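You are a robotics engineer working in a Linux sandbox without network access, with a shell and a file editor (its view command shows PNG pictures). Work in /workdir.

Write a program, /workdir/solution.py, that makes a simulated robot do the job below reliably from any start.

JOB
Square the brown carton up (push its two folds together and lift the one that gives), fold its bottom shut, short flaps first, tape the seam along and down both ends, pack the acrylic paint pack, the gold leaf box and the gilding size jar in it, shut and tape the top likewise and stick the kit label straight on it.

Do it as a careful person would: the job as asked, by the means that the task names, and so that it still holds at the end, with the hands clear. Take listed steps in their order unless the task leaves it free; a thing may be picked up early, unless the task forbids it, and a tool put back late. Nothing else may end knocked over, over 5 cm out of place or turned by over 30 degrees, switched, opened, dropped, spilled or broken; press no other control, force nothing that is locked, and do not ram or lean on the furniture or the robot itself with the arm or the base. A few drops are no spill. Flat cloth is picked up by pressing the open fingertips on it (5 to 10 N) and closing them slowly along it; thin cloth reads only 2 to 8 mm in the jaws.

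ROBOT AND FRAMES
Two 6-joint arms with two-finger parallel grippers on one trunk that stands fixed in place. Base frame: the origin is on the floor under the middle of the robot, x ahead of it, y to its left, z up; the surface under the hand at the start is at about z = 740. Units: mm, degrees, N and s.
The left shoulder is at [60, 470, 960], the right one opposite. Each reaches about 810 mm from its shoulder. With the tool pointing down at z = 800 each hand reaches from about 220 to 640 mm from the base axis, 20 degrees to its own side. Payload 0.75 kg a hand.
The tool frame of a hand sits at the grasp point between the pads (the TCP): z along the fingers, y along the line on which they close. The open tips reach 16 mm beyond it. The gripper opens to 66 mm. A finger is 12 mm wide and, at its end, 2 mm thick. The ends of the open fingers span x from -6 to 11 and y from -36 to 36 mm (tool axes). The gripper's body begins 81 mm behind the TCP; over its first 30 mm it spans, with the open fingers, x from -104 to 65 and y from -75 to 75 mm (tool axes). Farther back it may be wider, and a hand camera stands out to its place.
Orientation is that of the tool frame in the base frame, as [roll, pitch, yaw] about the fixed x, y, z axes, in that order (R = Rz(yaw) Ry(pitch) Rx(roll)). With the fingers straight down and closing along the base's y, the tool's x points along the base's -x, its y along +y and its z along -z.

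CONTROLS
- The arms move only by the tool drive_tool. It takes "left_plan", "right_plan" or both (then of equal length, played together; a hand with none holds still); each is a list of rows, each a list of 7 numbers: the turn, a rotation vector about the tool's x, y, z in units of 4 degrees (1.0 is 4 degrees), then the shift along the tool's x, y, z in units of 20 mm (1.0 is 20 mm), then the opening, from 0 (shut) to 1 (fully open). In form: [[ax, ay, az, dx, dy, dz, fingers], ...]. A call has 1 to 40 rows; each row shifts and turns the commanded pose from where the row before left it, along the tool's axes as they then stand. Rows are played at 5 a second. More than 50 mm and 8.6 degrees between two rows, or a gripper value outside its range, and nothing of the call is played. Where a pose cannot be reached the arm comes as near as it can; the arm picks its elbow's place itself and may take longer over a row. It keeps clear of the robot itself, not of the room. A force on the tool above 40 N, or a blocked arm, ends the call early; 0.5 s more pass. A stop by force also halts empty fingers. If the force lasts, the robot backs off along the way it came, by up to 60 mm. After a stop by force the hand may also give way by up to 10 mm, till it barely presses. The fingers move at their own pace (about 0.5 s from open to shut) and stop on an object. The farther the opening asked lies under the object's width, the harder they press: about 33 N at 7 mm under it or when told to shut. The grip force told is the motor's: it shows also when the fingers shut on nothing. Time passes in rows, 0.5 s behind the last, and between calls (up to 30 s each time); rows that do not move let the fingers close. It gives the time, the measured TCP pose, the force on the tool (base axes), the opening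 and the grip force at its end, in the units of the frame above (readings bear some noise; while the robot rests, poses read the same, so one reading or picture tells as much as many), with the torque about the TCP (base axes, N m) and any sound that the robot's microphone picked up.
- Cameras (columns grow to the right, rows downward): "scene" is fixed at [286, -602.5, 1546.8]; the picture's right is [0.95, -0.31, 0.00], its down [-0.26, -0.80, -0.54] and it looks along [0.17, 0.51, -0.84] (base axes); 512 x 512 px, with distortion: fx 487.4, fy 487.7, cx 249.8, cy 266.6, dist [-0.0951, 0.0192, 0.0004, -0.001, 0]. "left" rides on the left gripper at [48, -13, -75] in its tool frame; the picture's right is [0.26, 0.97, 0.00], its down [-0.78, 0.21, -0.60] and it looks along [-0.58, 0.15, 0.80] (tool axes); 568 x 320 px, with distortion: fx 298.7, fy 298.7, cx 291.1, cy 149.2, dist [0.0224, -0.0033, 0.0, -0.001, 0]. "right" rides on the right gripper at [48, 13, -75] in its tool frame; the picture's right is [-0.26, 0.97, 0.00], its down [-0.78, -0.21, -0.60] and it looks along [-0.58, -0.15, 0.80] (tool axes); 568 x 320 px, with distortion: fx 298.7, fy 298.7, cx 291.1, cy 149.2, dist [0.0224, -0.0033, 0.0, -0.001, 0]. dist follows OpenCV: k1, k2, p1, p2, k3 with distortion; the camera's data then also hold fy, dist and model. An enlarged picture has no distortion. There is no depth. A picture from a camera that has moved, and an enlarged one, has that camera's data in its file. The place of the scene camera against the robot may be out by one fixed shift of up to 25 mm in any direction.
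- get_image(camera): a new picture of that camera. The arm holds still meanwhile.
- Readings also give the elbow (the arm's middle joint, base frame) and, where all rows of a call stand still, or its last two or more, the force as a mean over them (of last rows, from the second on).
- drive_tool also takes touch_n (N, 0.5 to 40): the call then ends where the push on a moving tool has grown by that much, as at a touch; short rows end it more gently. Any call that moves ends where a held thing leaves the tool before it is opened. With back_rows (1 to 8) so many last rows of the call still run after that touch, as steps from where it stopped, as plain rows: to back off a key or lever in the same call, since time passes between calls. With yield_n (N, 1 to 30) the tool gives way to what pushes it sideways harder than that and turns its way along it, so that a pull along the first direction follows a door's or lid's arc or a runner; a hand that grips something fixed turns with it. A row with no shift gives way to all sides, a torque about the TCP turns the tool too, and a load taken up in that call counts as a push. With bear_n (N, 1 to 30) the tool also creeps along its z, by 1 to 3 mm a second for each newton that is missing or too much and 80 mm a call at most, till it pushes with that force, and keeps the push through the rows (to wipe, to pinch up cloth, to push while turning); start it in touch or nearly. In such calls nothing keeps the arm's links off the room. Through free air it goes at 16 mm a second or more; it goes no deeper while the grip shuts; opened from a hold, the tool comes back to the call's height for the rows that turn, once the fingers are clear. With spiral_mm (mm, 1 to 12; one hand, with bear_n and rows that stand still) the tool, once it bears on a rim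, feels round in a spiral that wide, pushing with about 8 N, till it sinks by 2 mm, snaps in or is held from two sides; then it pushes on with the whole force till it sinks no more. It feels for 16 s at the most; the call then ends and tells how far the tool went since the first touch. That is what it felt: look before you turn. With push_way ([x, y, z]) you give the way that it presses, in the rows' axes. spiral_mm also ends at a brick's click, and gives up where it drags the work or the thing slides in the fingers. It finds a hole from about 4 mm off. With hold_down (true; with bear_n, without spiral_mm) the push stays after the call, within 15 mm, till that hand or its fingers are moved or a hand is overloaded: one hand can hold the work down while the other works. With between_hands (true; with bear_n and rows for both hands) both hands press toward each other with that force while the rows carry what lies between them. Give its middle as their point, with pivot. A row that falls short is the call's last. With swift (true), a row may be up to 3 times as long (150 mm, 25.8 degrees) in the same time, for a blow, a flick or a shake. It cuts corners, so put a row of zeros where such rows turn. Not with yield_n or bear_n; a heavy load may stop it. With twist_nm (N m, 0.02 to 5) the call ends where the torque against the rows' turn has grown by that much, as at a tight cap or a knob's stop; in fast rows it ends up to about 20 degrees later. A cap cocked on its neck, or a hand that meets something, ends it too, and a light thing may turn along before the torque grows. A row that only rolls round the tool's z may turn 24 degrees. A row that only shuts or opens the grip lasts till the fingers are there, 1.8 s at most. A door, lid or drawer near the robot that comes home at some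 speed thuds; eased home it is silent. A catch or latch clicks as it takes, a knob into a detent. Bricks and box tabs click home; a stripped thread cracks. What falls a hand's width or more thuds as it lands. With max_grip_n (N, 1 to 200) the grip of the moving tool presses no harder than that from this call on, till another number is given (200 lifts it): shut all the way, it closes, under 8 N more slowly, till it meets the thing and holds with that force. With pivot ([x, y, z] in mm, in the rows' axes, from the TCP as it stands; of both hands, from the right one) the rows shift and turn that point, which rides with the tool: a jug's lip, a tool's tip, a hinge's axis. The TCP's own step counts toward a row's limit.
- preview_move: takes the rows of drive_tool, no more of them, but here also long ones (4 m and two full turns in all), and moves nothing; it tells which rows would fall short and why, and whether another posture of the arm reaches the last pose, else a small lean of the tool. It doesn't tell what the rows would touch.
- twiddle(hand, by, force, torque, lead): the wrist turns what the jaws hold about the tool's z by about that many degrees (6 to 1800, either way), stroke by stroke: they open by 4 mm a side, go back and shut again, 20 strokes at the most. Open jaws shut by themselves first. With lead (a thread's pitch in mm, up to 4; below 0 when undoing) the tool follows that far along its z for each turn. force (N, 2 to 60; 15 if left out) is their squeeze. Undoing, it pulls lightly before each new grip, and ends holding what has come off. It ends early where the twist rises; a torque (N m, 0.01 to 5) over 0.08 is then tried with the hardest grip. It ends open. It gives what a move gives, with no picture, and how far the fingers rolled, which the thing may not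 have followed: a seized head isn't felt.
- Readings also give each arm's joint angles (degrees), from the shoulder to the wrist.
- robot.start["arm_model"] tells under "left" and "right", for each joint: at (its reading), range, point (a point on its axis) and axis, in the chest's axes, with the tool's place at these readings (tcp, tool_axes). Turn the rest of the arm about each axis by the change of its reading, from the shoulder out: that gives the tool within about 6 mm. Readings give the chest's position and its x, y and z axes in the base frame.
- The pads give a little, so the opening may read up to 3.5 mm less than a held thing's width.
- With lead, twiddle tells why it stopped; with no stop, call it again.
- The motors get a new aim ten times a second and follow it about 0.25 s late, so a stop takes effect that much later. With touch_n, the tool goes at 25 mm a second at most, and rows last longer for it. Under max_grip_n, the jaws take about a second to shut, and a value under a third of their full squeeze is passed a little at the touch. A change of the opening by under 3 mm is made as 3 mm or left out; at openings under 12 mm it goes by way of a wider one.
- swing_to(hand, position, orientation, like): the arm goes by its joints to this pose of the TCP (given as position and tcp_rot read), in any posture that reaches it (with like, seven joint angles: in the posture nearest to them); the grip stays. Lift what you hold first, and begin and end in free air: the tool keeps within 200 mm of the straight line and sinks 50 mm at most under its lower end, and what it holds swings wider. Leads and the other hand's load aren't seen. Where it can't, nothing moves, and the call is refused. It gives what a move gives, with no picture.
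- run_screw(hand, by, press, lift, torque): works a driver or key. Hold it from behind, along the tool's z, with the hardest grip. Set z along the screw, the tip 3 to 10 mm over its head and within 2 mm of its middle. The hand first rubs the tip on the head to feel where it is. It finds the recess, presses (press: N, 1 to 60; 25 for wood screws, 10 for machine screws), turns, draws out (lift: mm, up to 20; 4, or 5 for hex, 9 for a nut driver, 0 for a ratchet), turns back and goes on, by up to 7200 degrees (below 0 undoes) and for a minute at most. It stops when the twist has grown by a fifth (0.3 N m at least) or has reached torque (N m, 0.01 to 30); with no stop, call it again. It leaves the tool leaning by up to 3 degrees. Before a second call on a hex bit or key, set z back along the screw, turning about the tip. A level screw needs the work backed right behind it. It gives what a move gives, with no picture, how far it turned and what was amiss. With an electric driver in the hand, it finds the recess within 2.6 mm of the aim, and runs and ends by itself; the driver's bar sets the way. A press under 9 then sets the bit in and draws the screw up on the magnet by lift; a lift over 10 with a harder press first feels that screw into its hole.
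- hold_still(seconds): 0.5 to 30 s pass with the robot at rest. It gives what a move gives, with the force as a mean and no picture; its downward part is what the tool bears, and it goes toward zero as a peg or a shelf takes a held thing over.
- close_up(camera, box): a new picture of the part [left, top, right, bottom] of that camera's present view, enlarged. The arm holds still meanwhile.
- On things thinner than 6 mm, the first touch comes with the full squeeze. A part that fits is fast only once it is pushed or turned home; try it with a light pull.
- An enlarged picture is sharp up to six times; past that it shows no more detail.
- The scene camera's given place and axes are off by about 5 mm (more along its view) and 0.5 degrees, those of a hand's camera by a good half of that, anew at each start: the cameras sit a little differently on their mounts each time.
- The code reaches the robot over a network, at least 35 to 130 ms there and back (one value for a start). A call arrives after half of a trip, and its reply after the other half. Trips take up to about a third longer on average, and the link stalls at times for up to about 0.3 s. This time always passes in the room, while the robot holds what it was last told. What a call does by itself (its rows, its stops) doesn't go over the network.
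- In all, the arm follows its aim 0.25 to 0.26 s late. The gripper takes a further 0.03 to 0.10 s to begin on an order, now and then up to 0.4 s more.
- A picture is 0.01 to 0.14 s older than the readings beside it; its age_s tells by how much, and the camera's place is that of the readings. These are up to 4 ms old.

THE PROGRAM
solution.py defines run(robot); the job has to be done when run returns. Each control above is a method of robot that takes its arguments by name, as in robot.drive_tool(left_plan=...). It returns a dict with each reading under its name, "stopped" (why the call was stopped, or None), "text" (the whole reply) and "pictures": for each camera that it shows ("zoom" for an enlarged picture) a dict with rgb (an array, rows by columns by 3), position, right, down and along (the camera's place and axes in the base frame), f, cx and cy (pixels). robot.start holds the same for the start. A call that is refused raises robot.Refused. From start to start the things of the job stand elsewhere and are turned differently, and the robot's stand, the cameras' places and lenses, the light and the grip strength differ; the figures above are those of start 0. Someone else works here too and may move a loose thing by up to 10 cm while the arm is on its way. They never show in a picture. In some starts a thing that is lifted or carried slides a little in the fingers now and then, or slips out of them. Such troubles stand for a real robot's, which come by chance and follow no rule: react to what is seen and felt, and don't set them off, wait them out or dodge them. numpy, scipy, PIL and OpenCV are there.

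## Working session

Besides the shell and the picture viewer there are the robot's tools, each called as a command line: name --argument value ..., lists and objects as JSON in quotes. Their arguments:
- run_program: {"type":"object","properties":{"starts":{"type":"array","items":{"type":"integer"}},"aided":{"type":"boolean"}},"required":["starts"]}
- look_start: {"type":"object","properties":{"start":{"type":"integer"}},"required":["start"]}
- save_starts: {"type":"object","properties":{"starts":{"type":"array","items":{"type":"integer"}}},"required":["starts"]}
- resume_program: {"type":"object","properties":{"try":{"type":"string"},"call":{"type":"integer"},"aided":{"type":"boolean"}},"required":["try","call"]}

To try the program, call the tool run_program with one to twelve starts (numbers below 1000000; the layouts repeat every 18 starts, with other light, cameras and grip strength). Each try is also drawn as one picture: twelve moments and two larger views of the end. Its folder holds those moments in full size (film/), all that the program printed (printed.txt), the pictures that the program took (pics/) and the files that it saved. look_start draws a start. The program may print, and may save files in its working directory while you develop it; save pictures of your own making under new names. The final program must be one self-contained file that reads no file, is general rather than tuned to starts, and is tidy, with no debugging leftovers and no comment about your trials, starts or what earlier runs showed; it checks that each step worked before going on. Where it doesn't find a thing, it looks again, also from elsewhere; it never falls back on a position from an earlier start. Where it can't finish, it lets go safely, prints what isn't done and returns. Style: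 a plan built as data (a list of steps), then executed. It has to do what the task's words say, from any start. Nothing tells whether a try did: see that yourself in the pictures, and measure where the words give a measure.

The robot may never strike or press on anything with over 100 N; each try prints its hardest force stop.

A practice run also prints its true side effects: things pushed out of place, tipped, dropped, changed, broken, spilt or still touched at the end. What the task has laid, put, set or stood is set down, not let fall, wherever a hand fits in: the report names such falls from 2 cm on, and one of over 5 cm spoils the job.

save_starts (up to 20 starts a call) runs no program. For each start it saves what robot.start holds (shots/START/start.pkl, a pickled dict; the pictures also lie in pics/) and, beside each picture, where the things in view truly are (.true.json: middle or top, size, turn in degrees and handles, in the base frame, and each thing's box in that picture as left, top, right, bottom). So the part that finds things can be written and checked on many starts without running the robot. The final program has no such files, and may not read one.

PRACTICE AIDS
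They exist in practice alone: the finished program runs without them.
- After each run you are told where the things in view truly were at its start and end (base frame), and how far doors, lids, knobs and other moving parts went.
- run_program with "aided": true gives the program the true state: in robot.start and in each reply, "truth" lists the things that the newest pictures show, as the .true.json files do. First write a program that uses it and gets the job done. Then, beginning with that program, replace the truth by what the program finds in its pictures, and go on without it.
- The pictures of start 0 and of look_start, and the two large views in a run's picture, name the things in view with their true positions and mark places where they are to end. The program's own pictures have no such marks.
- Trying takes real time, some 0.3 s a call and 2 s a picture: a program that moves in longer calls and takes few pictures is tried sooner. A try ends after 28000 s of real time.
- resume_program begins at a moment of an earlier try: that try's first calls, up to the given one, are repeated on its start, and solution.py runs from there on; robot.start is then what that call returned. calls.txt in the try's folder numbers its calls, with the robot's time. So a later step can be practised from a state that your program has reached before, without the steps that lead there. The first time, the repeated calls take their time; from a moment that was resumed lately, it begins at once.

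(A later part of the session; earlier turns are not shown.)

```bash
cd /workdir/src; cat s3_world.py; cat s4_2eyes.py
```

```text
# ---------------------------------------------------------------------------- the things

TABLE = 740.0
LENGTH, WIDTH, CARD, FLAP = 210.0, 150.0, 3.5, 76.0
LONG_HINGE, SHORT_HINGE = 50.5, 47.0            # from the carton's middle
LONG_FLAP, SHORT_FLAP = 204.0, 142.0
FAR, LEFT, NEAR, RIGHT = range(4)               # the walls of a carton that stands
FLAT = 2.0                                      # angle between the walls of the flat carton

ROBOT_BOXES = [box_between((-260, -640, 700), (195, 640, 835))] + [
    box_between((-20, y - 80, 835), (140, y + 80, 990)) for y in (-470, 470)]
# Till the table has been looked over: anything low in front, anything tall at the back.
UNSEEN = [box_between((200, -800, 0), (900, 600, 860)), box_between((620, -800, 0), (900, 600, 1100))]

# The label sticks out of the feeder toward its -x.
LABEL_LENGTH, LABEL_WIDTH, LABEL_EDGE, FEEDER_HEIGHT = 114.0, 76.0, -83.0, 75.0
LABEL = Box(shift(), vec(LABEL_LENGTH / 2, LABEL_WIDTH / 2, .2), "white")
FEEDER = [LABEL.moved(shift(LABEL_EDGE + LABEL_LENGTH / 2, 0, FEEDER_HEIGHT)),
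          box_between((-59, -60, 0), (59, 60, FEEDER_HEIGHT - .5))]

LEAFLET = [box_between((0, -210, 0), (2, 210, 297), "white").moved(rot_y(27.5)),
           box_between((10, -210, 0), (193, 210, 5))]

# The tape gun's frame: x from the handle to the roller, z along the roll's axle.
GUN_HEIGHT, GUN_WEIGHT = 29.0, 4.0
ROLL, ROLLER, BLADE = vec(36.5, 10, 0), vec(141, -50, 1), vec(129.5, -23.5, 1)
ROLLER_RADIUS = 12.5
GUN = [drum(ROLL, 36, 52, "red"), drum(ROLL, 52, 49, "orange"),
       box_between((-151, -27.5, -16), (-25, -8, 16), "red"), box_between((80, -63, -29), (154, -15, 29))]
GUN_BALLS = np.array(
    [(*(ROLL + 28 * vec(cos(a), sin(a), 0)), 31) for a in range(0, 360, 45)]
    + [(x, -18, 0, 20) for x in range(-138, -20, 28)]
    + [(x, y, z, 14) for x, y in ((141, -50), (122, -32), (100, -35)) for z in (-15, 15)], float)


@dataclass
class Thing:
    """A rigid thing. It has no pose till it is found, nor while it is held or packed."""
    name: str
    shape: list
    grain: float = 9.0          # steps in which to search for it
    turns: float = 180.0        # how far from its usual heading it can look different
    height: float = 0.0         # of its frame over the table
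    pose: np.ndarray = None

    @property
    def spread(self):
        return vec(15, 15, 10 if self.turns else 0)

    def boxes(self):
        return [] if self.pose is None else [box.moved(self.pose) for box in self.shape]

    def at(self, pose):
        return replace(self, pose=pose)

    def varied(self, values):
        return self.at(shift(*values[:2]) @ self.pose @ rot_z(values[2]))

    def rivals(self):
        """Other shapes that the thing may have where it is."""
        return []

    def postures(self):
        """The ways in which it may rest on the table."""
        return [self if self.pose is not None else self.at(shift(z=TABLE + self.height))]


@dataclass
class Item(Thing):
    """A thing to pack; its frame is at the middle of its foot, x along its length."""
    across: float = 0.0         # how far from the carton's seam it goes, toward the near wall
    slot: np.ndarray = None     # its pose in the carton, once it is packed

    @classmethod
    def sized(cls, name, size, colour, across, is_round=False):
        box = Box(shift(z=size[2] / 2), vec(*size) / 2, colour, is_round)
        return cls(name, [box], turns=0 if is_round else 90, across=across)

    @property
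    def size(self):
        return 2 * self.shape[0].half

    @property
    def slots(self):
        """Its poses in the left and the right half of the carton."""
        return [shift(along, self.across, CARD / 2 - SHORT_HINGE) @ rot_z(90) for along in (41, -41)]

    def box(self, pose=None):
        return self.shape[0].moved(self.pose if pose is None else pose)


@dataclass
class Carton:
    """The pose is at the carton's middle, x along the long walls and z along the folds.

    flaps[0] are the flaps at the +z end and flaps[1] the others, each angle counted inward from
    its wall's plane. Of a carton that stands, z points up and x to the left; of one that lies,
    y points up.
    """
    pose: np.ndarray
    shear: float = 90.0
    flaps: np.ndarray = field(default_factory=lambda: np.zeros((2, 4)))
    name, grain, turns = "carton", 14.0, 45.0

    @classmethod
    def lying(cls, base, shear):
        """On a long wall whose middle is at `base` on the table, +z toward the base's -x."""
        across = vec(cos(shear), sin(shear), 0) * WIDTH / 2
        return cls(base @ shift(z=CARD) @ rot_z(-90) @ rot_x(90) @ shift(*across), shear)

    @property
    def base(self):
        return self.pose @ invert(Carton.lying(np.eye(4), self.shear).pose)

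    @property
    def stands(self):
        return abs(self.pose[2, 2]) > .7

    @property
    def spread(self):
        """How far a look may correct the place, the heading, the shear and each flap."""
        if self.shear < 20:
            return np.r_[15, 15, 8, np.zeros(9)]
        loose = (self.flaps < 60) * (vec(12, 1.5) if self.stands else vec(4, 4))[:, None]
        return np.r_[15, 15, 8, 4, loose.ravel()]

    def at(self, pose):
        return replace(self, pose=pose)

    def varied(self, values):
        shear = self.shear + values[3]
        if self.stands:
            pose = shift(*values[:2]) @ self.pose @ rot_z(values[2])
        else:
            pose = Carton.lying(shift(*values[:2]) @ self.base @ rot_z(values[2]), shear).pose
        return Carton(pose, shear, self.flaps + values[4:].reshape(2, 4))

    def rivals(self):
        if not self.stands:
            return [Carton.lying(self.base, shear) for shear in range(2, 125, 15)
                    if abs(shear - self.shear) > 10 and self.flaps.max() < 45]
        return [self.with_flaps([wall], angle) for wall in range(4) for angle in (-30, 5, 45, 80)
                if abs(angle - self.flaps[0, wall]) > 20]

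    def postures(self):
        tipped = self.tipped()
        turned = [tipped, tipped.tipped().tipped()] if self.shear > 60 else []
        return [self] + [each.moved_to(0, 0, heading(self.pose)).upright() for each in turned]

    def moved_to(self, x, y, toward):
        """The carton on the table at that place, its left end pointing toward that azimuth."""
        height = WIDTH / 2 + CARD
        if self.stands:
            height = LONG_HINGE + (CARD / 2 if self.upright().flaps[1].min() > 45 else FLAP)
        turned = rot_z(wrap(toward - heading(self.pose), 180))[:3, :3] @ self.pose[:3, :3]
        pose = shift(x, y, TABLE + height)
        pose[:3, :3] = turned
        return self.at(pose)

    def tipped(self):
        return self.at(self.pose @ rot_x(math.copysign(90, self.pose[1, 0])))

    def with_flaps(self, walls, angle):
        flaps = self.flaps.copy()
        flaps[0, list(walls)] = angle
        return replace(self, flaps=flaps)

    def upright(self):
        """The same carton; if it stands, described with z upward and x to the left."""
        carton = self
        if not carton.stands:
            return carton
        if carton.pose[2, 2] < 0:
            carton = Carton(carton.pose @ rot_x(180), 180 - carton.shear,
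                            carton.flaps[::-1, [NEAR, LEFT, FAR, RIGHT]])
        if abs(wrap(heading(carton.pose) - 105)) > 90:
            carton = Carton(carton.pose @ rot_z(180), carton.shear, np.roll(carton.flaps, 2, 1))
        return carton

    def boxes(self):
        """For each wall: the wall, its flap at +z and its flap at -z."""
        along, across = X * LENGTH / 2, vec(cos(self.shear), sin(self.shear), 0) * WIDTH / 2
        sides = ((-across, 0), (along, self.shear), (across, 180), (-along, self.shear + 180))
        panels = []
        for wall, (middle, direction) in enumerate(sides):
            width, hinge, flap = ((WIDTH, SHORT_HINGE, SHORT_FLAP) if wall % 2
                                  else (LENGTH, LONG_HINGE, LONG_FLAP))
            plane = self.pose @ shift(*middle) @ rot_z(direction) @ shift(y=-CARD / 2)
            panels.append(Box(plane, vec(width / 2, CARD / 2, hinge), "card"))
            for end, angle in zip((1, -1), self.flaps[:, wall]):
                pose = plane @ shift(z=end * hinge) @ rot_x(-end * angle) @ shift(z=end * FLAP / 2)
                panels.append(Box(pose, vec(flap, CARD, FLAP) / 2, "card"))
        return panels


class Room:
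    """What the arms must keep off. Outside of routes, fingers and loads may reach the table.

    Loose boxes can be moved out of the way, so coming near them only leaves less to spare.
    """

    def __init__(self, boxes, loose=()):
        self.boxes, self.loose = ROBOT_BOXES + boxes, loose

    def loose_gaps(self, balls):
        return np.maximum(gaps(balls, self.loose), IN_THE_WAY) - 5

    def gaps(self, balls, strict=False):
        low = balls[..., FIRST_FOREARM_BALL:None if strict else FIRST_FINGER_BALL, :]
        balls = balls[..., FIRST_FOREARM_BALL:, :]
        return np.min([gaps(balls, self.boxes), self.loose_gaps(balls),
                       (low[..., 2] - low[..., 3]).min(-1) - TABLE], 0)


class Scene:
    """Where the things are believed to be."""

    def __init__(self):
        self.carton = None
        self.items = [Item.sized("acrylic paint pack", (110, 52, 28), "green", 0),
                      Item.sized("gold leaf box", (85, 50, 32), "glossy", 28),
                      Item.sized("gilding size jar", (48, 48, 41), "pale", -45, is_round=True)]
        self.gun = Thing("tape gun", GUN, turns=80, height=GUN_HEIGHT)
        self.feeder = Thing("label feeder", FEEDER, turns=60)
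        self.leaflet = Thing("leaflet", LEAFLET, grain=20, turns=20)
        self.unseen = UNSEEN
        self.seams = 0          # that are taped
        self.near_edge, self.left_edge = 200.0, 500.0       # of the table

    @property
    def table(self):
        return box_between((self.near_edge, self.left_edge - 1300, TABLE - 20),
                           (self.near_edge + 700, self.left_edge, TABLE), "table")

    def things(self):
        return [thing for thing in (self.carton, self.gun, self.feeder, self.leaflet, *self.items)
                if thing is not None and thing.pose is not None]

    def loose_items(self):
        return [item for item in self.items if item.pose is not None]

    def packed_boxes(self, carton):
        return [item.box(carton.pose @ item.slot) for item in self.items if item.slot is not None]

    def boxes(self, *but):
        left_out = [thing.name for thing in but]
        return [box for thing in self.things() if thing.name not in left_out for box in thing.boxes()]

    def room(self, *but):
        return Room(self.unseen + self.boxes(*but))


# ---------------------------------------------------------------------------- looking

TABLE_LOW, TABLE_HIGH = vec(220, -720), vec(900, 480)       # where things may lie
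LOOKOUTS = (((400, 80), (420, 280), (460, -470), (600, -200)),
            ((540, 180), (320, 200), (350, -600), (400, -250)),
            ((420, -60), (540, 380), (560, -580), (620, -20)))
LOOKS = np.array([aim(toward, dip, roll) for toward in range(0, 360, 30)
                  for dip in (42, 56, 70, 84) for roll in range(0, 360, 45)])
RESTS = [vec(inward, lean, elbow, 0, 75, 0) for inward in (10, -25, -60, -85)
         for lean, elbow in ((-35, 125), (-15, 95), (-50, 150))]
JOINT_ERROR, HAND_CAMERA_ERROR, SCENE_CAMERA_ERROR = (
    vec(1, 1, 1, 2.5, 2.5, 2.5), vec(2, 2, 3, .3, .3, .3), vec(14, 14, 14, .5, .5, .5))


def extent(thing):
    """The middle of the thing, and how far it reaches from there."""
    corners = np.vstack([box.dots(1e3) for box in thing.boxes()])
    middle = (corners.min(0) + corners.max(0)) / 2
    return middle, np.linalg.norm(corners - middle, axis=1).max()


def offset_between(first, second):
    """How far apart two estimates of a thing are, at the most."""
    corners = np.vstack([box.dots(1e3) for box in first.boxes()])
    return np.linalg.norm(place(second.pose @ invert(first.pose), corners) - corners, axis=1).max()


class Sighting(NamedTuple):
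    thing: object
    fit: Fit

    def tell(self, thing):
        """If the sighting is sure, let the thing be as it was seen."""
        if self.fit.sure:
            vars(thing).update(vars(self.thing))
        return self.fit.sure


def best_sighting(sightings):
    return max(sightings, key=lambda sighting: sighting.fit.score, default=None)


class Eyes:
    """Finds the things with the cameras, moving the arms to see or to let see."""

    def __init__(self, rig, scene):
        self.rig, self.scene = rig, scene
        shots = rig.robot.start["pictures"]
        self.fixed = Camera("scene", None, shots["scene"])
        self.hands = {arm: Camera(arm.name, arm, shots[arm.name]) for arm in rig.arms}
        self.wide = Picture(self.fixed, shots["scene"], self.body())

    def body(self):
        return np.vstack([arm.body() for arm in self.rig.arms])

    def snap(self, camera):
        shot = self.rig.call("get_image", camera=camera.name)["pictures"][camera.name]
        return Picture(camera, shot, self.body())

    def zoom(self, point, radius):
        """The fixed camera's picture of what lies round the point."""
        local = place(invert(self.wide.pose), point)
        limit = len(self.wide.shown)
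        half = np.clip(self.wide.lens[0, 0] * radius / local[2], limit / 10, limit / 2)
        spot = self.wide.pixels(local).clip(half, limit - half)
        reply = self.rig.call("close_up", camera="scene", box=np.r_[spot - half, spot + half].round().tolist())
        return Picture(self.fixed, reply["pictures"]["zoom"], self.body())

    def glance(self, point, radius):
        """Pictures from those cameras that see the point as the arms stand."""
        def sees(arm):
            local = place(invert(arm.pose @ self.hands[arm].mount), point)
            return local[2] < 550 and np.hypot(*local[:2]) < .7 * local[2] + radius

        return [self.zoom(point, radius + 100)] + [
            self.snap(camera) for arm, camera in self.hands.items() if sees(arm)]

    def viewpoints(self, arm, point, distances):
        """Joint angles, clear of everything, with which the hand's camera looks at the point."""
        poses = np.vstack([shift(*point) @ LOOKS @ back(distance) for distance in distances])
        joints = arm.solve(poses @ invert(self.hands[arm].mount))[0]
        joints = joints[((joints > JOINT_LOW + 10) & (joints < JOINT_HIGH - 10)).all(1)
                        & (joints[:, 2] > 30) & (np.abs(joints[:, 3]) < 100) & (joints[:, 4] > 20)]
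        return self.clear(arm, joints)

    def clear(self, arm, joints):
        balls = arm.balls(joints, 1.0)
        return joints[(self.scene.room().gaps(balls, strict=True) > 35)
                      & (ball_gaps(balls, self.rig.other(arm).body()) > 50)]

    def take_place(self, arm, choices, point, radius):
        """Go to the nearest of the joint angles that leave the fixed camera its view."""
        eye = origin(self.wide.pose)
        rays = point + radius * np.vstack([NOWHERE, np.eye(3), -np.eye(3)[:2]]) - eye
        balls = arm.balls(choices, 1.0)
        aside = np.linalg.norm(np.cross(balls[..., None, :3] - eye, unit(rays)), axis=-1)
        blocked = (aside < balls[..., 3:] + 10).any(1).mean(1)
        costs = sweep(choices - arm.joints) + 1200 * blocked
        for joints in choices[np.argsort(costs)[:4]]:
            with suppress(NoWay):
                return self.rig.travel(arm, joints, self.scene.room(), 1.0)
        raise NoWay(f"the {arm.name} arm cannot get to a place to look from")

    def rest(self, arm, point, radius=150):
        self.take_place(arm, self.clear(arm, np.array(RESTS)), point, radius)

    def face(self, arm, point, radius):
        """A picture of what lies round the point from that hand; none if it cannot get there."""
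        choices = self.viewpoints(arm, point, np.maximum(vec(1.7, 2.2, 2.7) * radius, 250))
        if not len(choices):
            self.rest(arm, point, radius)
            return []
        self.take_place(arm, choices, point, radius)
        return [self.snap(self.hands[arm])]

    def inspect(self, arm, point, outward):
        """Close pictures of the point from several places, all as nearly `outward` of it as can be."""
        choices = self.viewpoints(arm, point, (220, 270, 330))
        eyes = origin(arm.hand(choices) @ self.hands[arm].mount)
        ranked = choices[np.argsort(-unit(eyes - point) @ outward)]
        for group in np.array_split(ranked[:30], 3):
            with suppress(NoWay):
                self.take_place(arm, group, point, 0)
                yield self.snap(self.hands[arm])

    def watchers(self, y):
        """The free arms that can look at that part of the table."""
        return [arm for arm in self.rig.arms if arm.is_free and arm.side * y > -300]

    def views(self, point, radius):
        pictures = [picture for arm in self.watchers(point[1]) for picture in self.face(arm, point, radius)]
        return pictures + [self.zoom(point, radius + 100)]

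    def surroundings(self, thing):
        return [self.scene.table] + ROBOT_BOXES + self.scene.boxes(thing)

    def refine(self, thing, pictures):
        result = fit(pictures, lambda values: thing.varied(values).boxes(), thing.spread,
                     (16, 9, 5, 3), self.surroundings(thing))
        return Sighting(thing.varied(result.values), result)

    def locate(self, thing, pictures, low=TABLE_LOW, high=TABLE_HIGH):
        """Matches for the thing between two corners on the table."""
        others = self.scene.boxes(thing)
        motions = search(pictures, thing.boxes(), self.surroundings(thing), low, high,
                         thing.turns, thing.grain)
        sightings = [self.refine(thing.at(motion @ thing.pose), pictures) for motion in motions]
        return [sighting for sighting in sightings
                if gaps(as_balls(origin(sighting.thing.boxes()[0].pose)[None]), others) > 14]

    def sight(self, thing, pictures):
        """The best match for the thing; if it is poor as believed, also near by or in other shapes."""
        best = self.refine(thing, pictures)
        if best.fit.share < .8:
            spot = origin(thing.boxes()[0].pose)[:2]
            best = best_sighting([best] + self.locate(thing, pictures, spot - 140, spot + 140))
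        while best.fit.share < .88:
            shapes, best = best.thing.rivals(), self.refine(best.thing, pictures)
            rival = best_sighting(self.refine(shape, pictures) for shape in shapes)
            if rival is None or rival.fit.score < best.fit.score + 20:
                break
            best = rival
        return best

    def find(self, thing):
        """Bring what is believed about the thing up to date."""
        middle, radius = extent(thing)
        for look in (self.glance, self.views):
            if self.sight(thing, look(middle, radius)).tell(thing):
                return
        self.discover([thing])

    def confirm(self, thing, tolerance, leniency):
        """Whether the thing is where it is believed to be, by what shows as the arms stand."""
        sighting = self.refine(thing, self.glance(*extent(thing)))
        near = offset_between(thing, sighting.thing) < tolerance + leniency + sighting.fit.doubt
        sighting.tell(thing)
        return sighting.fit.shown < 12 or (near and sighting.fit.share > SURE - .09 * leniency)

    def discover(self, things, pictures=()):
        """Search the whole table for the things, from ever more places."""
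        missing, pictures = list(things), list(pictures)
        for spots in LOOKOUTS:
            for x, y in spots:
                arm = self.rig.left if y > -100 else self.rig.right
                if arm.is_free:
                    pictures += self.face(arm, vec(x, y, TABLE), 160)
            pictures.append(self.snap(self.fixed))
            for thing in list(missing):
                best = best_sighting(sighting for posture in thing.postures()
                                     for sighting in self.locate(posture, pictures))
                if best and self.sight(best.thing, pictures).tell(thing):
                    missing = [other for other in missing if other is not thing]
            if not missing:
                return pictures
        raise Trouble("cannot find the " + " and the ".join(thing.name for thing in missing))

    def measure_table(self, pictures):
        xs, ys = np.arange(150, 900, 5.0), np.arange(-900, 650, 5.0)
        grid = np.stack(np.meshgrid(xs, ys, [TABLE], indexing="ij"), -1)[:, :, 0]
        shows = np.any([picture.shares("table", grid) > .6 for picture in pictures], 0)
        self.scene.near_edge = xs[shows.sum(1) > 40].min()
        self.scene.left_edge = ys[shows.sum(0) > 20].max()

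    def calibration_views(self, arm, point, count=10):
        """Pictures of what lies at the point from postures that differ much."""
        self.rest(self.rig.other(arm), point)
        choices, chosen = self.viewpoints(arm, point, (300, 350, 400, 470)), [arm.joints]
        for _ in range(min(count, len(choices))):
            apart = np.linalg.norm((choices[:, None] - chosen) * vec(2, 2, 1.5, 1, 1, .6), axis=-1)
            chosen.append(choices[apart.min(1).argmax()])
        chosen, pictures = chosen[1:], []
        while chosen:
            joints = chosen.pop(np.argmin(sweep(np.array(chosen) - arm.joints)))
            with suppress(NoWay):
                self.rig.travel(arm, joints, self.scene.room(), 1.0)
                pictures.append(self.snap(self.hands[arm]))
        return pictures

    def calibrate(self, carton, pictures):
        """Find the errors of joints and cameras with which all pictures show one flat carton."""
        def sketch(values):
            rows = values[12:].reshape(5, 6).copy()
            self.fixed.error = rows[0]
            for i, (arm, camera) in enumerate(self.hands.items()):
                arm.offsets, camera.error = rows[1 + i], rows[3 + i]
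            return carton.varied(values[:12]).boxes()

        spread = np.r_[2 * carton.spread, SCENE_CAMERA_ERROR, JOINT_ERROR, JOINT_ERROR,
                       HAND_CAMERA_ERROR, HAND_CAMERA_ERROR]
        result = fit(pictures, sketch, spread, (55, 40, 25, 14, 8, 5, 3, 3), self.surroundings(carton))
        sketch(result.values)
        for arm in self.rig.arms:
            arm.start_afresh()
        return Sighting(carton.varied(result.values[:12]), result)

    def spot_flat_carton(self):
        """Roughly where the flat carton lies; the cameras need not agree yet."""
        guess = Carton.lying(shift(z=TABLE), FLAT)
        for x, y in ((430, -130), (450, -280), (450, 20)):
            pictures = self.views(vec(x, y, TABLE), 190)
            best = best_sighting(s for picture in pictures for s in self.locate(guess, [picture]))
            if best and best.fit.sure:
                return best.thing
        raise Trouble("cannot find the flat carton")

    def survey(self):
        """Calibrate arms and cameras on the flat carton, then find everything else."""
        scene, arms = self.scene, self.rig.arms
        for arm in arms:
            self.rig.swing(arm, arm.joints)
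        carton = self.spot_flat_carton()
        middle = origin(carton.pose)
        pictures = [picture for arm in arms for picture in self.calibration_views(arm, middle)]
        self.rest(self.rig.right, middle)
        pictures.append(self.zoom(middle, 230))
        sighting = self.calibrate(carton, pictures)
        require(sighting.fit.share > .8, "the pictures of the flat carton do not agree")
        scene.carton = sighting.thing
        paint, box, jar = scene.items
        things = [scene.feeder, scene.gun, scene.leaflet, paint, jar, box]
        self.measure_table(pictures + self.discover(things, pictures[::3]))
        scene.unseen = []
```

```bash
cd /workdir/src; cat s4_1pic.py; cat dev_common.py dev_log.py; cat /tmp/x2.py; cat /tmp/x1.py
```

```text
# ---------------------------------------------------------------------------- pictures

# Ranges of warmth (red over blue), greenness and lightness: logarithms, less the table's.
COLOURS = {"table": ((-1, .2), (-.11, .11), (-1.1, .35)),
           "card": ((.66, 4), (-.15, .7), (-1.7, 2)),
           "green": ((-1, .8), (.11, 2), (-3, 2)),
           "glossy": ((-1, 4), (-2, 2), (-5, 4)),
           "pale": ((-1, .72), (-.12, .12), (-.6, 3)),
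           "white": ((-1, .56), (-.12, .12), (-.1, 3)),
           "red": ((.4, 4), (-2, -.2), (-3, 2)),
           "orange": ((1.2, 4), (-.2, 2), (-3, 2))}
COLOUR_BLUR = vec(.12, .06, .2)
TONES = np.array([(1, 0, -1), (-.5, 1, -.5), (0, 1, 0)], np.float32)


def tones_of(rgb):
    """Warmth, greenness and lightness; a red that is cut off is estimated from green and blue."""
    logs = np.log(cv2.GaussianBlur(rgb.astype(np.float32), (0, 0), .8) + 6)
    red, green, blue = np.moveaxis(logs, -1, 0)
    red[:] = np.where(rgb[..., 0] < 250, red, np.maximum(red, green + .6 * (green - blue)))
    return logs @ TONES.T


class Camera:
    def __init__(self, name, arm, shot):
        self.name, self.arm = name, arm
        self.error = np.zeros(6)        # shift and turn from where it is said to be
        self.mount = np.eye(4) if arm is None else invert(arm.hand(arm.read)) @ said_pose(shot)
        tones = tones_of(shot["rgb"]).reshape(-1, 3)
        lit = tones[tones[:, 2] > np.percentile(tones[:, 2], 30)]
        self.table_tone = np.median(lit[lit[:, 0] < np.percentile(lit[:, 0], 3) + .15], 0)


def said_pose(shot):
    pose = shift(*shot["position"])
    axes = np.transpose([shot["right"], shot["down"], shot["along"]])
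    pose[:3, :3] = Rotation.from_matrix(axes).as_matrix()
    return pose


class Picture:
    """A picture without distortion, in which the robot's own body counts as hidden."""

    def __init__(self, camera, shot, body):
        self.camera, self.said = camera, said_pose(shot)
        self.read = camera.arm.read.copy() if camera.arm else None
        self.lens = np.array([(shot["f"], 0, shot["cx"]),
                              (0, shot.get("fy", shot["f"]), shot["cy"]), (0, 0, 1)])
        straighten = partial(cv2.undistort, cameraMatrix=self.lens,
                             distCoeffs=vec(*shot.get("dist", [0] * 5)))
        self.tones = tones_of(straighten(shot["rgb"])) - camera.table_tone
        self.masks = {}
        shown = np.ones(self.tones.shape[:2], np.uint8)
        for x, y, z, radius in place_balls(invert(self.pose), body):
            if z > radius + 15:
                size = shot["f"] * (radius + 4 + z / 60) * math.hypot(x, y, z) / z ** 2
                cv2.circle(shown, self.pixels(vec(x, y, z)).round().astype(int), int(size), 0, -1)
        coloured = sum(map(self.mask, ("table", "card", "green", "red", "white"))) > .5
        shown |= coloured & (self.tones[..., 2] > -.8)
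        shown = cv2.morphologyEx(shown, cv2.MORPH_CLOSE, np.ones((5, 5), np.uint8))
        shown &= straighten(np.full_like(shown, 255)) // 255
        self.shown = cv2.erode(shown, np.ones((5, 5), np.uint8), borderValue=0).astype(np.float32)

    @property
    def pose(self):
        arm = self.camera.arm
        said = arm.hand(self.read + arm.offsets) @ self.camera.mount if arm else self.said
        return said @ nudge(self.camera.error)

    def pixels(self, points):
        """Where points, given in the camera's frame, show."""
        return (points / np.maximum(points[..., 2:], 1)) @ self.lens[:2].T

    def mask(self, colour):
        """For each pixel, from 0 to 1, how surely it has that colour."""
        if colour not in self.masks:
            low, high = np.transpose(COLOURS[colour])
            within = np.minimum(self.tones - low, high - self.tones) / COLOUR_BLUR
            sure = np.clip(.5 + within.min(-1), 0, 1).astype(np.float32)
            self.masks[colour] = sure if colour == "table" else sure * (1 - self.mask("table"))
        return self.masks[colour]

    def sample(self, layer, points):
        """Values of a layer at rows of points, given in the camera's frame."""
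        return cv2.remap(layer, self.pixels(points).astype(np.float32), None, cv2.INTER_LINEAR)

    def values(self, layer, points):
        """A layer's value at each of the points; NaN where it is hidden."""
        rows = place(invert(self.pose), points.reshape(-1, 3)).reshape(len(points), -1, 3)
        shown = (self.sample(self.shown, rows) > .9) & (rows[..., 2] > 20)
        return np.where(shown, self.sample(layer, rows), np.nan).reshape(points.shape[:-1])

    def shares(self, colour, points):
        return self.values(self.mask(colour), points)

    def warmth(self, points):
        return self.values(self.tones[..., 0].copy(), points)

    def find_edges(self, colour, points, normals, reach):
        """Along each normal: how far away the colour ends, if it ends there, and if that shows."""
        def line(offsets):
            return points[:, None] + offsets[..., None] * normals[:, None]

        steps, window = np.linspace(-reach, reach, 41), np.linspace(-4, 4, 17)
        pixel = points[:, 2:] / self.lens[0, 0]
        shown = self.sample(self.shown, line(steps))
        sure = self.sample(self.mask(colour), line(steps))
        offsets = steps[np.cumsum((sure - .5) * shown, 1).argmax(1)]
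        for _ in range(2):
            near = line(offsets[:, None] + pixel * window)
            tones = self.sample(self.tones, near) * (1, 1.5, .3)
            outer = tones[:, -3:].mean(1)
            step = tones[:, :3].mean(1) - outer
            mix = np.einsum("nij,nj->ni", tones - outer[:, None], step / (step ** 2).sum(1)[:, None].clip(1e-3))
            offsets = offsets + (mix.clip(0, 1).mean(1) - .5) * 8.5 * pixel[:, 0]
        sure = self.sample(self.mask(colour), near)
        found = (sure[:, :4].mean(1) - sure[:, -4:].mean(1) > .4) & (self.sample(self.shown, near).min(1) > .9)
        return offsets, found, shown[:, 20] > .9


# ---------------------------------------------------------------------------- outlines

SURE = .62      # share of an outline that must match
ENDLESS_TABLE = box_between((-5e3, -5e3, TABLE - 20), (5e3, 5e3, TABLE), "table")


def stretched(box):
    """The matrix that stretches the unit box to this one."""
    return box.pose * np.r_[box.half, 1]


@cache
def unit_prism(is_round):
    """Face normals, and first and last points of the edges, of the unit box or cylinder."""
    sides = 24 if is_round else 4
    angles = np.arange(sides) * 360 / sides
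    ring = np.c_[cos(angles), sin(angles), np.zeros(sides)]
    corners = place(rot_z(180 / sides), ring) / cos(180 / sides)
    following = np.roll(corners, 1, 0)
    return (np.vstack([ring, Z, -Z]), np.vstack([corners + Z, corners - Z, corners - Z]),
            np.vstack([following + Z, following - Z, corners + Z]))


def first_hits(boxes, eye, points):
    """For the rays from the eye through the points: the box met first (or -1), and how far on."""
    depths = []
    for box in boxes:
        faces, inward = unit_prism(box.is_round)[0], invert(stretched(box))
        start = place(inward, eye)
        rates = (place(inward, points) - start) @ faces.T + 1e-12
        crossings = (1 - faces @ start) / rates
        enter = np.where(rates < 0, crossings, -np.inf).max(1)
        leave = np.where(rates > 0, crossings, np.inf).min(1)
        depths.append(np.where((enter < leave) & (enter > 0), enter, np.inf))
    return np.where(np.isfinite(np.min(depths, 0)), np.argmin(depths, 0), -1), np.min(depths, 0)


class Outline(NamedTuple):
    """Spots at which a colour ends, each fixed on one of the boxes."""
    owners: np.ndarray
    spots: np.ndarray
    normals: np.ndarray
    colours: np.ndarray

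    def on(self, boxes):
        frames = np.array([stretched(box) for box in boxes])[self.owners]
        return np.einsum("nij,nj->ni", frames[:, :3, :3], self.spots) + origin(frames)

    def only(self, keep):
        return Outline(*(column[keep] for column in self))


def outline_of(boxes, eye, width, others, spacing=8):
    """The outline as seen from the eye, where the colour and its surround are `width` wide.

    Only the table among the other boxes counts as a surround, and no other colour may lie behind.
    """
    columns = []
    for index, box in enumerate(boxes):
        _, firsts, lasts = unit_prism(box.is_round)
        runs = (lasts - firsts) * box.half
        counts = np.round(np.linalg.norm(runs, axis=1) / spacing + .4 * box.is_round).astype(int)
        edges = np.repeat(np.arange(len(runs)), counts)
        shares = (np.arange(len(edges)) - (np.cumsum(counts) - counts)[edges] + .5) / counts[edges]
        spots = firsts[edges] + shares[:, None] * (lasts - firsts)[edges]
        points = place(stretched(box), spots)
        normals = unit(np.cross(runs[edges] @ box.pose[:3, :3].T, points - eye))
        normals *= np.sign(((points - origin(box.pose)) * normals).sum(1))[:, None]
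        columns.append((np.full(len(edges), index), spots, normals, np.full(len(edges), box.colour)))
    outline = Outline(*map(np.concatenate, zip(*columns)))
    outline = outline.only(outline.colours != "")
    colours = np.array([box.colour for box in boxes + others] + [""])
    for offset in (.3, -.5, width / 2, width, -width / 2):
        hits, depths = first_hits(boxes + others, eye, outline.on(boxes) + offset * outline.normals)
        own, same = (hits >= 0) & (hits < len(boxes)), colours[hits] == outline.colours
        surround = (colours[hits] == "table") | own & ~same & (depths > .97)
        outline = outline.only(own & same if offset < 0 else surround)
    behind, _ = first_hits(others, eye, outline.on(boxes) - width / 2 * outline.normals)
    return outline.only(np.isin(colours[len(boxes):][behind], ("", "table")))


class Fit(NamedTuple):
    values: np.ndarray
    matched: int        # spots of the outline that were found where they should be
    shown: int          # spots that were in view
    doubt: float        # of the first two values

    @property
    def share(self):
        return (self.matched + 2) / (self.shown + 4)

    @property
    def score(self):
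        return 2 * self.matched - self.shown

    @property
    def sure(self):
        return self.share > SURE and self.doubt < 1.3


def fit(pictures, sketch, spread, reaches, others):
    """Values for which the boxes of `sketch(values)` match their outlines in the pictures.

    `spread` says how far each value may be expected to lie from zero.
    """
    free, values = np.flatnonzero(spread), np.zeros(len(spread))
    for reach in reaches:
        trials = []
        for change in [*np.eye(len(spread))[free] * .1, 0]:
            trials.append((sketch(values + change), [invert(picture.pose) for picture in pictures]))
        boxes = trials[-1][0]
        slopes, offsets, shown = [np.zeros((0, len(free)))], [[]], 0
        for i, picture in enumerate(pictures):
            outline = outline_of(boxes, origin(picture.pose), max(reach, 4), others)
            for colour in set(outline.colours):
                own = outline.only(outline.colours == colour)
                points = np.array([place(views[i], own.on(varied)) for varied, views in trials])
                normals = own.normals @ picture.pose[:3, :3]
                offset, found, visible = picture.find_edges(colour, points[-1], normals, reach)
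                slopes.append(((points[:-1] - points[-1]) * normals).sum(-1).T[found] * 10)
                offsets.append(offset[found])
                shown += visible.sum()
        slopes, offsets = np.vstack(slopes), np.concatenate(offsets)
        step, misses = np.zeros(len(free)), offsets
        for scale in np.geomspace(reach, max(reach / 4, 1), 8):
            weights = 1 / (1 + (misses / scale) ** 2) ** 2 / max(reach, 3) ** 2
            doubts = np.linalg.inv((slopes.T * weights) @ slopes + np.diag(spread[free] ** -2.0))
            step = doubts @ ((slopes.T * weights) @ offsets - values[free] / spread[free] ** 2)
            misses = offsets - slopes @ step
        values[free] += step
    return Fit(values, int((np.abs(misses) < 3).sum()), int(shown),
               math.sqrt(np.linalg.norm(doubts[:2, :2], 2)))


def search(pictures, boxes, others, low, high, turns, grain, count=4):
    """The likeliest motions along the table that bring the boxes onto their outlines.

    The first box's middle is tried between `low` and `high`, turned by up to `turns` either way.
    """
    pivot = origin(boxes[0].pose)
    spots = np.stack(np.meshgrid(*(np.arange(a, b + 1, grain) for a, b in zip(low, high)), pivot[2:]), -1)
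    spots = spots.reshape(-1, 3)
    spots = spots[gaps(as_balls(spots[:, None]), [box for box in others if box.colour != "table"]) > 12]
    patches = spots[:, None] + grain * np.array([NOWHERE, X, -X, Y, -Y])
    shares = np.array([picture.shares(boxes[0].colour, patches) for picture in pictures])
    visible = np.isfinite(shares).any(-1)
    likely = ((shares > .5).sum(-1) > 1).sum(0) > visible.sum(0) * .5
    spots, visible = spots[likely], visible[:, likely]
    if not len(spots):
        return []
    radius = max(np.linalg.norm(box.dots(1e3)[:, :2] - pivot[:2], axis=1).max() for box in boxes)
    angles = np.linspace(-turns, turns, 1 + 2 * math.ceil(math.radians(turns) * radius / grain))
    cells, scores = np.unique(spots // 150, axis=0, return_inverse=True)[1], np.zeros((len(angles), len(spots)))
    for (i, angle), cell in itertools.product(enumerate(angles), set(cells)):
        group = spots[cells == cell]
        turned = [box.moved(shift(*group.mean(0)) @ rot_z(angle) @ shift(*-pivot)) for box in boxes]
        contrasts = [np.zeros((len(group), 0))]
        for picture in itertools.compress(pictures, visible[:, cells == cell].any(1)):
            outline = outline_of(turned, origin(picture.pose), 2 * grain, [ENDLESS_TABLE], 2 * grain)
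            for colour in set(outline.colours):
                own = outline.only(outline.colours == colour)
                points = own.on(turned) + (group - group.mean(0))[:, None]
                contrasts.append(picture.shares(colour, points - grain * own.normals)
                                 - picture.shares(colour, points + grain * own.normals))
        contrasts = np.hstack(contrasts)
        scores[i, cells == cell] = np.nansum(contrasts, 1) / (np.isfinite(contrasts).sum(1) + 15)
    motions = []
    while len(motions) < count and scores.max() > .15:
        i, j = np.unravel_index(scores.argmax(), scores.shape)
        motions.append(shift(*spots[j]) @ rot_z(angles[i]) @ shift(*-pivot))
        scores[np.ix_(np.abs(angles - angles[i]) < 25, np.linalg.norm(spots - spots[j], axis=1) < 3 * grain)] = 0
    return motions




# ============================================================ development overlay
import json, glob, pickle, sys, types, time, os
np.set_printoptions(precision=1, suppress=True, linewidth=220)
EDGE = [210,300,215,230,278,275,275,272,245,280,278,215,280,235,272,262,282,245]
LEFT_EDGE = [440,500,470,365,450,490,500,500,480,420,500,370,380,430,370,400,500,480]
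LEAF = [685,775,605,680,730,725,728,690,695,755,735,655,728,690,728,712,675,690]
HUB = [(478,-527,22),(554,-472,38),(495,-405,27),(466,-470,-12),(522,-499,11),(569,-372,23),(519,-466,17),(546,-341,3),(487,-438,13),(535,-567,-8),(532,-430,29),(461,-646,-1),(519,-550,12),(455,-503,10),(566,-594,2),(504,-558,13),(523,-476,7),(491,-488,-5)]
CAL = {8:{'right':vec(-0.45,-0.49,0.79,0.71,-0.83,-1.02),'left':vec(-0.82,-0.12,0.14,2.3,0.44,1.24)},13:{'right':vec(-0.52,-0.89,1.04,0.73,-0.91,-0.36),'left':vec(0.55,0.19,-0.46,-3.3,2.12,1.6)}}
WALLS = ('front','right','back','left')
def kabsch(P,Q):
    a,b=P.mean(0),Q.mean(0); U,_,Vt=np.linalg.svd((Q-b).T@(P-a)); T=np.eye(4); T[:3,:3]=U@np.diag([1,1,np.linalg.det(U@Vt)])@Vt; T[:3,3]=b-T[:3,:3]@a
    return T
def true_carton(things, old=None):
    T={t['name']:t for t in things}; g=lambda n:T.get('brown carton'+n)
    an=[t['now'] if w!='back' else 180-t['now'] for w in WALLS[1:] if (t:=g(f' {w} wall'))]
    fl=np.array([[(g(f' {w} {e} flap') or {}).get('now',np.nan) for w in WALLS] for e in('bottom','top')],float)
    if old is not None: fl=np.where(np.isnan(fl),old.flaps,fl)
    c=Carton(np.eye(4),an[0] if an else (old.shear if old else FLAT),np.nan_to_num(fl)); pan=c.boxes(); P,Q=[],[]
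    for i,w in enumerate(WALLS):
        for j,n in enumerate((f' {w} wall' if i else '',f' {w} bottom flap',f' {w} top flap')):
            if g(n): P.append(origin(pan[3*i+j].pose)); Q.append(g(n)['centre'])
    if len(P)<3 or np.linalg.svd(np.array(P)-np.mean(P,0))[1][1]<10: return None
    c.pose=kabsch(np.array(P),np.array(Q,float)); return c
def tidy(c):
    if abs(c.pose[2,2])>.7:
        c=c.upright(); return replace(c,pose=shift(*origin(c.pose))@rot_z(heading(c.pose)))
    if c.pose[2,1]>0:
        b=c.base; return replace(Carton.lying(shift(*origin(b)[:2],TABLE)@rot_z(heading(b)),c.shear),flaps=c.flaps)
    return c
def foot(t): return shift(*t['centre'][:2],t['foot_top_z'][0])@rot_z(t['yaw'])
def layout_things(n):
    T={}
    for f in glob.glob(f'/workdir/shots/{n}/pics/*.true.json'):
        for t in json.load(open(f))['things']: T[t['name']]=t
    return T
def fill_scene(scene,n):
    T=layout_things(n); t=T.get('brown carton') or dict(centre=[505,-75],yaw=-128)
    scene.carton=Carton.lying(shift(*t['centre'][:2],TABLE)@rot_z(t['yaw']+90),FLAT)
    if 'brown carton' not in T and true_carton(T.values()): scene.carton=tidy(true_carton(T.values()))
    for it in scene.items: it.pose=foot(T[it.name])
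    t=T['kit label']; scene.feeder.pose=shift(*t['centre'][:2],TABLE)@rot_z(t['yaw']+90)@shift(26)
    x,y,a=HUB[n]; scene.gun.pose=shift(x,y,TABLE+GUN_HEIGHT)@rot_z(a)@shift(*-ROLL)
    scene.near_edge,scene.left_edge=EDGE[n],LEFT_EDGE[n]; scene.unseen=[]
    scene.leaflet.pose=shift(LEAF[n],-175,TABLE)
def layout_of(start):
    T={t['name']:t for t in start['truth']}; score=[]
    for n in range(18):
        L=layout_things(n); score.append(np.mean([np.linalg.norm(vec(*L[k]['centre'])-T[k]['centre']) for k in T if k in L and 'centre' in T[k]]))
    return int(np.argmin(score))
def show(c):
    if abs(c.pose[2,2])>.7:
        c=c.upright(); return f"up {origin(c.pose)} az {heading(c.pose):.1f} tilt {np.degrees(np.arccos(min(1,c.pose[2,2]))):.0f} sh {c.shear:.0f} fl {c.flaps[0].round()} {c.flaps[1].round()}"
    return f"ly {origin(c.pose)} x {c.pose[:3,0]*100} z {c.pose[:3,2]*100} sh {c.shear:.0f} fl {np.abs(c.flaps).max(1).round()}"

def draw(p,boxes,others,scale=1.):
    im=cv2.undistort(p.shot['rgb'],p.lens,vec(*p.shot.get('dist',[0]*5)))[...,::-1].copy(); im[p.shown<.5,0]=np.minimum(im[p.shown<.5,0],200)+40
    im=cv2.resize(im,None,fx=scale,fy=scale,interpolation=cv2.INTER_CUBIC)
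    o=outline_of(boxes,origin(p.pose),4,others); pts=place(invert(p.pose),o.on(boxes)); n=o.normals@p.pose[:3,:3]
    for c in set(o.colours):
        k=o.colours==c; off,found,vis=p.find_edges(c,pts[k],n[k],4)
        for uv,a,f,v in zip(p.pixels(pts[k]),off,found,vis):
            if v: cv2.circle(im,tuple((((uv+.5)*scale-.5)*16).round().astype(int).tolist()),24,(0,255,0) if f and abs(a)<3 else (0,255,255) if f else (0,0,255),-1,cv2.LINE_AA,4)
    return im
def strip(ims,h=320): return np.hstack([cv2.resize(i,(int(i.shape[1]*h/i.shape[0]),h),interpolation=cv2.INTER_AREA) for i in ims])


# ---- logging and checkpoints
CFG = json.load(open('/workdir/src/cfg.json'))
STRENGTH={}; T0=time.time(); LOGF = open('log.txt','w'); NCALL=[0]; LAST={}; TRUTH={}
def log(*a): LOGF.write(' '.join(map(str,a))+'\n'); LOGF.flush()
_call=Rig.call
def call(self,control,**k):
    if NCALL[0]==CFG.get('calls'): NCALL[0]+=1; raise Enough()
    NCALL[0]+=1; r=_call(self,control,**k); LAST.update(r)
    for h in('left','right'): STRENGTH[h]=max(STRENGTH.get(h,0),r.get(h+'_grip_force',0))
    for t in r.get('truth') or []:
        if r.get('pictures'): TRUTH[t['name']]=FRESH[t['name']]=t
    for l in r['text'].split('\n'):
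        if l.startswith('heard'): log('     ',l)
    if r.get('stopped'): log('      STOP',r['stopped'])
    return r
Rig.call=call
def status(a):
    e=invert(a.target)@a.pose
    return f"{a.name[0]} {origin(a.pose).round().astype(int)} e{origin(a.pose)-origin(a.target)} r{np.linalg.norm(turn_of(e)):.1f} F{np.round(LAST.get(a.name+'_force',[0])).astype(int)} w{a.width:.1f}"+(f' q{a.joints.round().astype(int)} dq{(a.joints-a.row[:6]).round().astype(int)}' if CFG.get('q') else '')
_play=Rig.play
def play(self,*legs,**o):
    if legs[0].name in CFG.get('split',[]) and len(legs[0].stretches)>CFG.get('chunk',1):
        k=CFG.get('chunk',1)
        for i in range(0,len(legs[0].stretches),k):
            play(self,*(l._replace(stretches=l.stretches[i:i+k]) for l in legs),**o)
        return
    try: _play(self,*legs,**o)
    finally:
        if legs[0].name not in CFG.get('mute',['near','leave','in','shut','open','above','up']): log(f"  {NCALL[0]:4d} {legs[0].name:8s}",' | '.join(status(l.arm) for l in legs))
    if legs[0].name in CFG.get('snap',[]) : snap(self,legs[0].name)
Rig.play=play
def snap(rig,tag):
    if 'zoom' in CFG and tag not in('carton','items'): r=rig.call('close_up',camera='scene',box=CFG['zoom']); im=r['pictures']['zoom']
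    else: r=rig.call('get_image',camera='scene'); im=r['pictures']['scene']
    cv2.imwrite(f'snap_{NCALL[0]:04d}_{tag}.jpg',im['rgb'][...,::-1])
    if r.get('truth'):
        c=true_carton(r['truth'])
        log('       true',*([[t['centre'],t.get('yaw'),t.get('tilt')] for t in r['truth'] if t['name'] in CFG['watch']] if 'watch' in CFG else [show(c) if c else None]))
        for a in rig.arms:
            for t in r['truth']:
                if a.load.weight and t['name'] in CFG.get('watch',[]) and 'carton' not in t['name']: log('       in hand',place(invert(a.pose),place(GAUGE[0],t['centre'])))
    for h in CFG.get('hands',[]): cv2.imwrite(f'snap_{NCALL[0]:04d}_{tag}_{h}.jpg',rig.call('get_image',camera=h)['pictures'][h]['rgb'][...,::-1])
    return r
_swing=Rig.swing
def swing(self,arm,j): log('      swing',arm.name,arm.joints,j); _swing(self,arm,j)
Rig.swing=swing
def enc(v):
    if isinstance(v,(Carton,Thing)): return ('@',type(v).__name__,{k:enc(x) for k,x in v.__dict__.items()})
    if isinstance(v,Box): return ('@','Box',v._asdict())
    if isinstance(v,list): return [enc(x) for x in v]
    return v
def dec(v):
    if isinstance(v,tuple) and v and isinstance(v[0],str) and v[0]=='@': return globals()[v[1]](**{k:dec(x) for k,x in v[2].items() if k!='spot'})
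    if isinstance(v,list): return [dec(x) for x in v]
    return v
def cameras(E): return [E.fixed,*E.hands.values()]
def state(job):
    arms={a.name:{k:(v.__dict__ if k=='load' else v) for k,v in a.__dict__.items()} for a in job.rig.arms}
    return dict(n=NCALL[0],arms=arms,scene={k:enc(v) for k,v in job.scene.__dict__.items()},cams=[(c.error,c.mount,c.table_tone) for c in cameras(job.eyes)],truth=TRUTH,gauge=GAUGE[0])
def save_state(job,name): pickle.dump(state(job),open(name,'wb'))
def load_state(job,name):
    S=pickle.load(open(name,'rb')); NCALL[0]=S['n']; TRUTH.update(S['truth']); GAUGE[0]=S['gauge']
    for a in job.rig.arms:
        for k,v in S['arms'][a.name].items(): setattr(a,k,Load(**v) if k=='load' else v)
    for k,v in S['scene'].items(): setattr(job.scene,k,dec(v))
    for a,b in zip(job.scene.items,Scene().items): a.across=b.across
    for c,v in zip(cameras(job.eyes),S['cams']): c.error,c.mount,c.table_tone=v
GAUGE=[np.eye(4)]; FRESH={}
def versus(thing):
    if thing.pose is None: return 'none'
    if isinstance(thing,Carton):
        t=true_carton(FRESH.values())
        if t is None: return show(thing)
        t=t.at(GAUGE[0]@t.pose); return show(thing)+'\n             true '+show(t)
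    n={'tape gun':'red tape gun','label feeder':'kit label'}.get(thing.name,thing.name); c=origin(thing.boxes()[0].pose if n=='kit label' else thing.pose); s=f'{thing.name} {c[:2]} {heading(thing.pose):.0f}'
    t=FRESH.get(n)
    if t and n!='leaflet': s+=f" err {(c-place(GAUGE[0],t['centre']))[:2]} {wrap(heading(thing.pose)-t['yaw']-90*(n=='kit label')-heading(GAUGE[0]),180) if thing.turns else 0:.1f}"
    return s
FITS=[]; SHOTS=[]
_P=Picture.__init__
def _pinit(s,camera,shot,body):
    _P(s,camera,shot,body); s.shot=shot; s.n=NCALL[0]
    if CFG.get('rec'): pickle.dump(dict(cam=camera.name,shot=shot,body=body,read=s.read),open(f'p{NCALL[0]:04d}.pkl','wb'))
Picture.__init__=_pinit
_refine=Eyes.refine
def refine(s,thing,pictures,*a,**k): r=_refine(s,thing,pictures,*a,**k); FITS.append((r,pictures,s.surroundings(thing))); return r
Eyes.refine=refine
def spy(name):
    old=getattr(Eyes,name)
    def new(s,thing,*a,**k):
        FITS.clear(); FRESH.clear(); n=NCALL[0]; r='raised'
        try: r=old(s,thing,*a,**k); return r
        finally:
            if FITS:
                last=[f for f in FITS if f[1] is FITS[-1][1]]; b=max(last,key=lambda f:f[0].fit.score); f=b[0].fit
                log(f'    {n:4d} {name} {r} [{f.matched}/{f.shown} d{f.doubt:.1f} n{len(FITS)} p{len(b[1])}]',versus(thing))
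                cv2.imwrite(f'look_{n:04d}_{name}.jpg',strip([draw(p,b[0].thing.boxes(),b[2]) for p in b[1][-4:]]))
    setattr(Eyes,name,new)
spy('find'); spy('confirm')
_survey=Eyes.survey
def survey(s):
    _survey(s); FRESH.update(TRUTH); t=true_carton(TRUTH.values())
    if t: GAUGE[0]=s.scene.carton.pose@invert(tidy(t).pose)
    log('    edges',s.scene.near_edge,s.scene.left_edge,'gauge',place(GAUGE[0],(400,-100,740))-(400,-100,740),f'{heading(GAUGE[0]):.1f}','offs',*(a.offsets for a in s.rig.arms))
    for th in s.scene.things(): log('      ',versus(th).split('\n')[0])
Eyes.survey=survey
_cal=Eyes.calibrate
def calibrate(s,*a): r=_cal(s,*a); log('    calibrated',r.fit.matched,r.fit.shown,len(a[1])); return r
Eyes.calibrate=calibrate
class Enough(Exception): pass
def run(robot):
    import traceback,builtins
    first=CFG.get('first',0)
    if CFG.get('from'): robot.start['pictures']=pickle.load(open(f"/workdir/runs/{CFG['from']}/start.pkl",'rb'))['pictures']
    pickle.dump(dict(robot.start),open('start.pkl','wb'))
    job=Job(robot); count=[0]
    if CFG.get('from'): load_state(job,f"/workdir/runs/{CFG['from']}/ck{first:02d}.pkl")
    def say(*a):
        log('!!',*a); builtins.print(*a)
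        if 'Setback' in a[0]:
            snap(job.rig,'setback'); count[0]+=1
            if count[0]>CFG.get('setbacks',99): raise Enough()
    globals()['print']=say
    def wrapped(i,step):
        def do(job): log(f'== {i} {step.name} (call {NCALL[0]}, t {LAST.get("time",0):.0f}, real {time.time()-T0:.0f})'); step.do(job)
        def check(job):
            r=step.check(job)
            if r and not os.path.exists(f'ck{i+1:02d}.pkl'): save_state(job,f'ck{i+1:02d}.pkl')
            return r
        return step._replace(do=do,check=check)
    try:
        plan=[wrapped(i,s) for i,s in enumerate(PLAN)][first:CFG.get('upto',99)]
        for step in work_through(job,plan): print('Not done:',step.name)
        if 'experiment' in globals(): experiment(job)
        log('end',NCALL[0],STRENGTH,f'real {time.time()-T0:.0f}'); save_state(job,'ck99.pkl')
    except Enough: log('enough')
    except Exception:
        log(traceback.format_exc(limit=-4)); snap(job.rig,'fail')
def tr(rig,tag=''):
    r=rig.call('get_image',camera='scene')
    c=true_carton(r['truth'])
    if c is None: log('       no truth'); return
    c=c.at(GAUGE[0]@c.pose); a=vec(cos(c.shear),sin(c.shear),0)*75
    L,R=place(c.pose,[-105*X-a,105*X+a])
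    log(f'       {tag} sh {c.shear:.1f} L {L} R {R} tilt {np.degrees(np.arcsin(c.pose[2,0])):.1f} az {heading(c.pose):.1f}')
    return c
def go(job,name,lk,rk,**o):
    ts=[Track(a,{name:k},Room([]),start=a.row) for a,k in ((job.left,lk),(job.right,rk)) if k]
    job.play(name,*ts,**o)
def experiment(job):
    carton=job.scene.carton; rig=job.rig
    mv=job.reach(carton,lambda:square_move(job,carton),'sq'); base=carton.base
    RL,RR=[(invert(base)@a.target)[:3,:3] for a in rig.arms]
    def P(R,y,z): T=shift(0,y,z); T[:3,:3]=R; return base@T
    for h,F,lf in CFG['trials']:
        lk=lambda off=0,up=0,press=0,push=0,**k:Key(P(RL,105+1+off,1.5+up),0,-press*Z-push*base[:3,1],**k)
        def rk(off=0,z=h,push=0,press=0,ang=2,**k): return Key(P(RR,-105-150*cos(ang)-1-off,z+150*(sin(ang)-sin(2))),0,push*base[:3,1]-press*Z,**k)
        go(job,'down',[lk(3,rows=4),lk(3,press=4,rows=2)],[rk(10,2.5,rows=4),rk(10,2.5,press=4,rows=2)])
        z0=origin(job.right.pose)[2]
        go(job,'up',None,[rk(8,h+10,rows=2),rk(7,rows=3)]); rig.settle(job.right,within=.5)
        go(job,'touch',[lk(0,press=4,rows=4)],[rk(-2,rows=4)])
        log(f'  ## h {h} F {F} lf {lf} table {z0:.1f} tip over table {origin(job.right.pose)[2]-z0:.1f}')
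        go(job,'squeeze',[lk(0,press=4,push=lf*F*s,rows=2) for s in(.15,.5,1)],[rk(-2-(1-lf)*F*s*.3,push=F*s,rows=2) for s in(.15,.5,1)])
        s0=np.linalg.norm(origin(job.left.pose)-origin(job.right.pose))
        go(job,'lift',[lk(0,press=4,push=lf*F,rows=3)]*2,[rk(-2-(1-lf)*F*.3,push=F,ang=a,rows=3) for a in(5,10)])
        if tr(rig,f'span {np.linalg.norm(origin(job.left.pose)-origin(job.right.pose))-s0:.1f}').shear>3: return
        go(job,'back',[lk(0,press=4,push=2*lf,rows=4),lk(8,rows=2),lk(12,8,rows=2)],[rk(0,push=2,rows=4),rk(8,rows=2),rk(14,10,rows=2)])
        c=tr(rig,'after'); base=tidy(c).base
def tr(rig,tag):
    r=rig.call('close_up',camera='scene',box=CFG['zoom']); cv2.imwrite(f'snap_{NCALL[0]:04d}_{tag}.jpg',r['pictures']['zoom']['rgb'][...,::-1])
    c=true_carton(r['truth'])
    if c is None: log('       no truth'); return
    c=c.at(GAUGE[0]@c.pose); a=vec(cos(c.shear),sin(c.shear),0)*75
    L,R=place(c.pose,[-105*X-a,105*X+a])
    log(f'       sh {c.shear:.1f} L {L} R {R} tilt {np.degrees(np.arcsin(c.pose[2,0])):.1f} az {heading(c.pose):.1f}')
def snap(rig,tag): tr(rig,tag)
```

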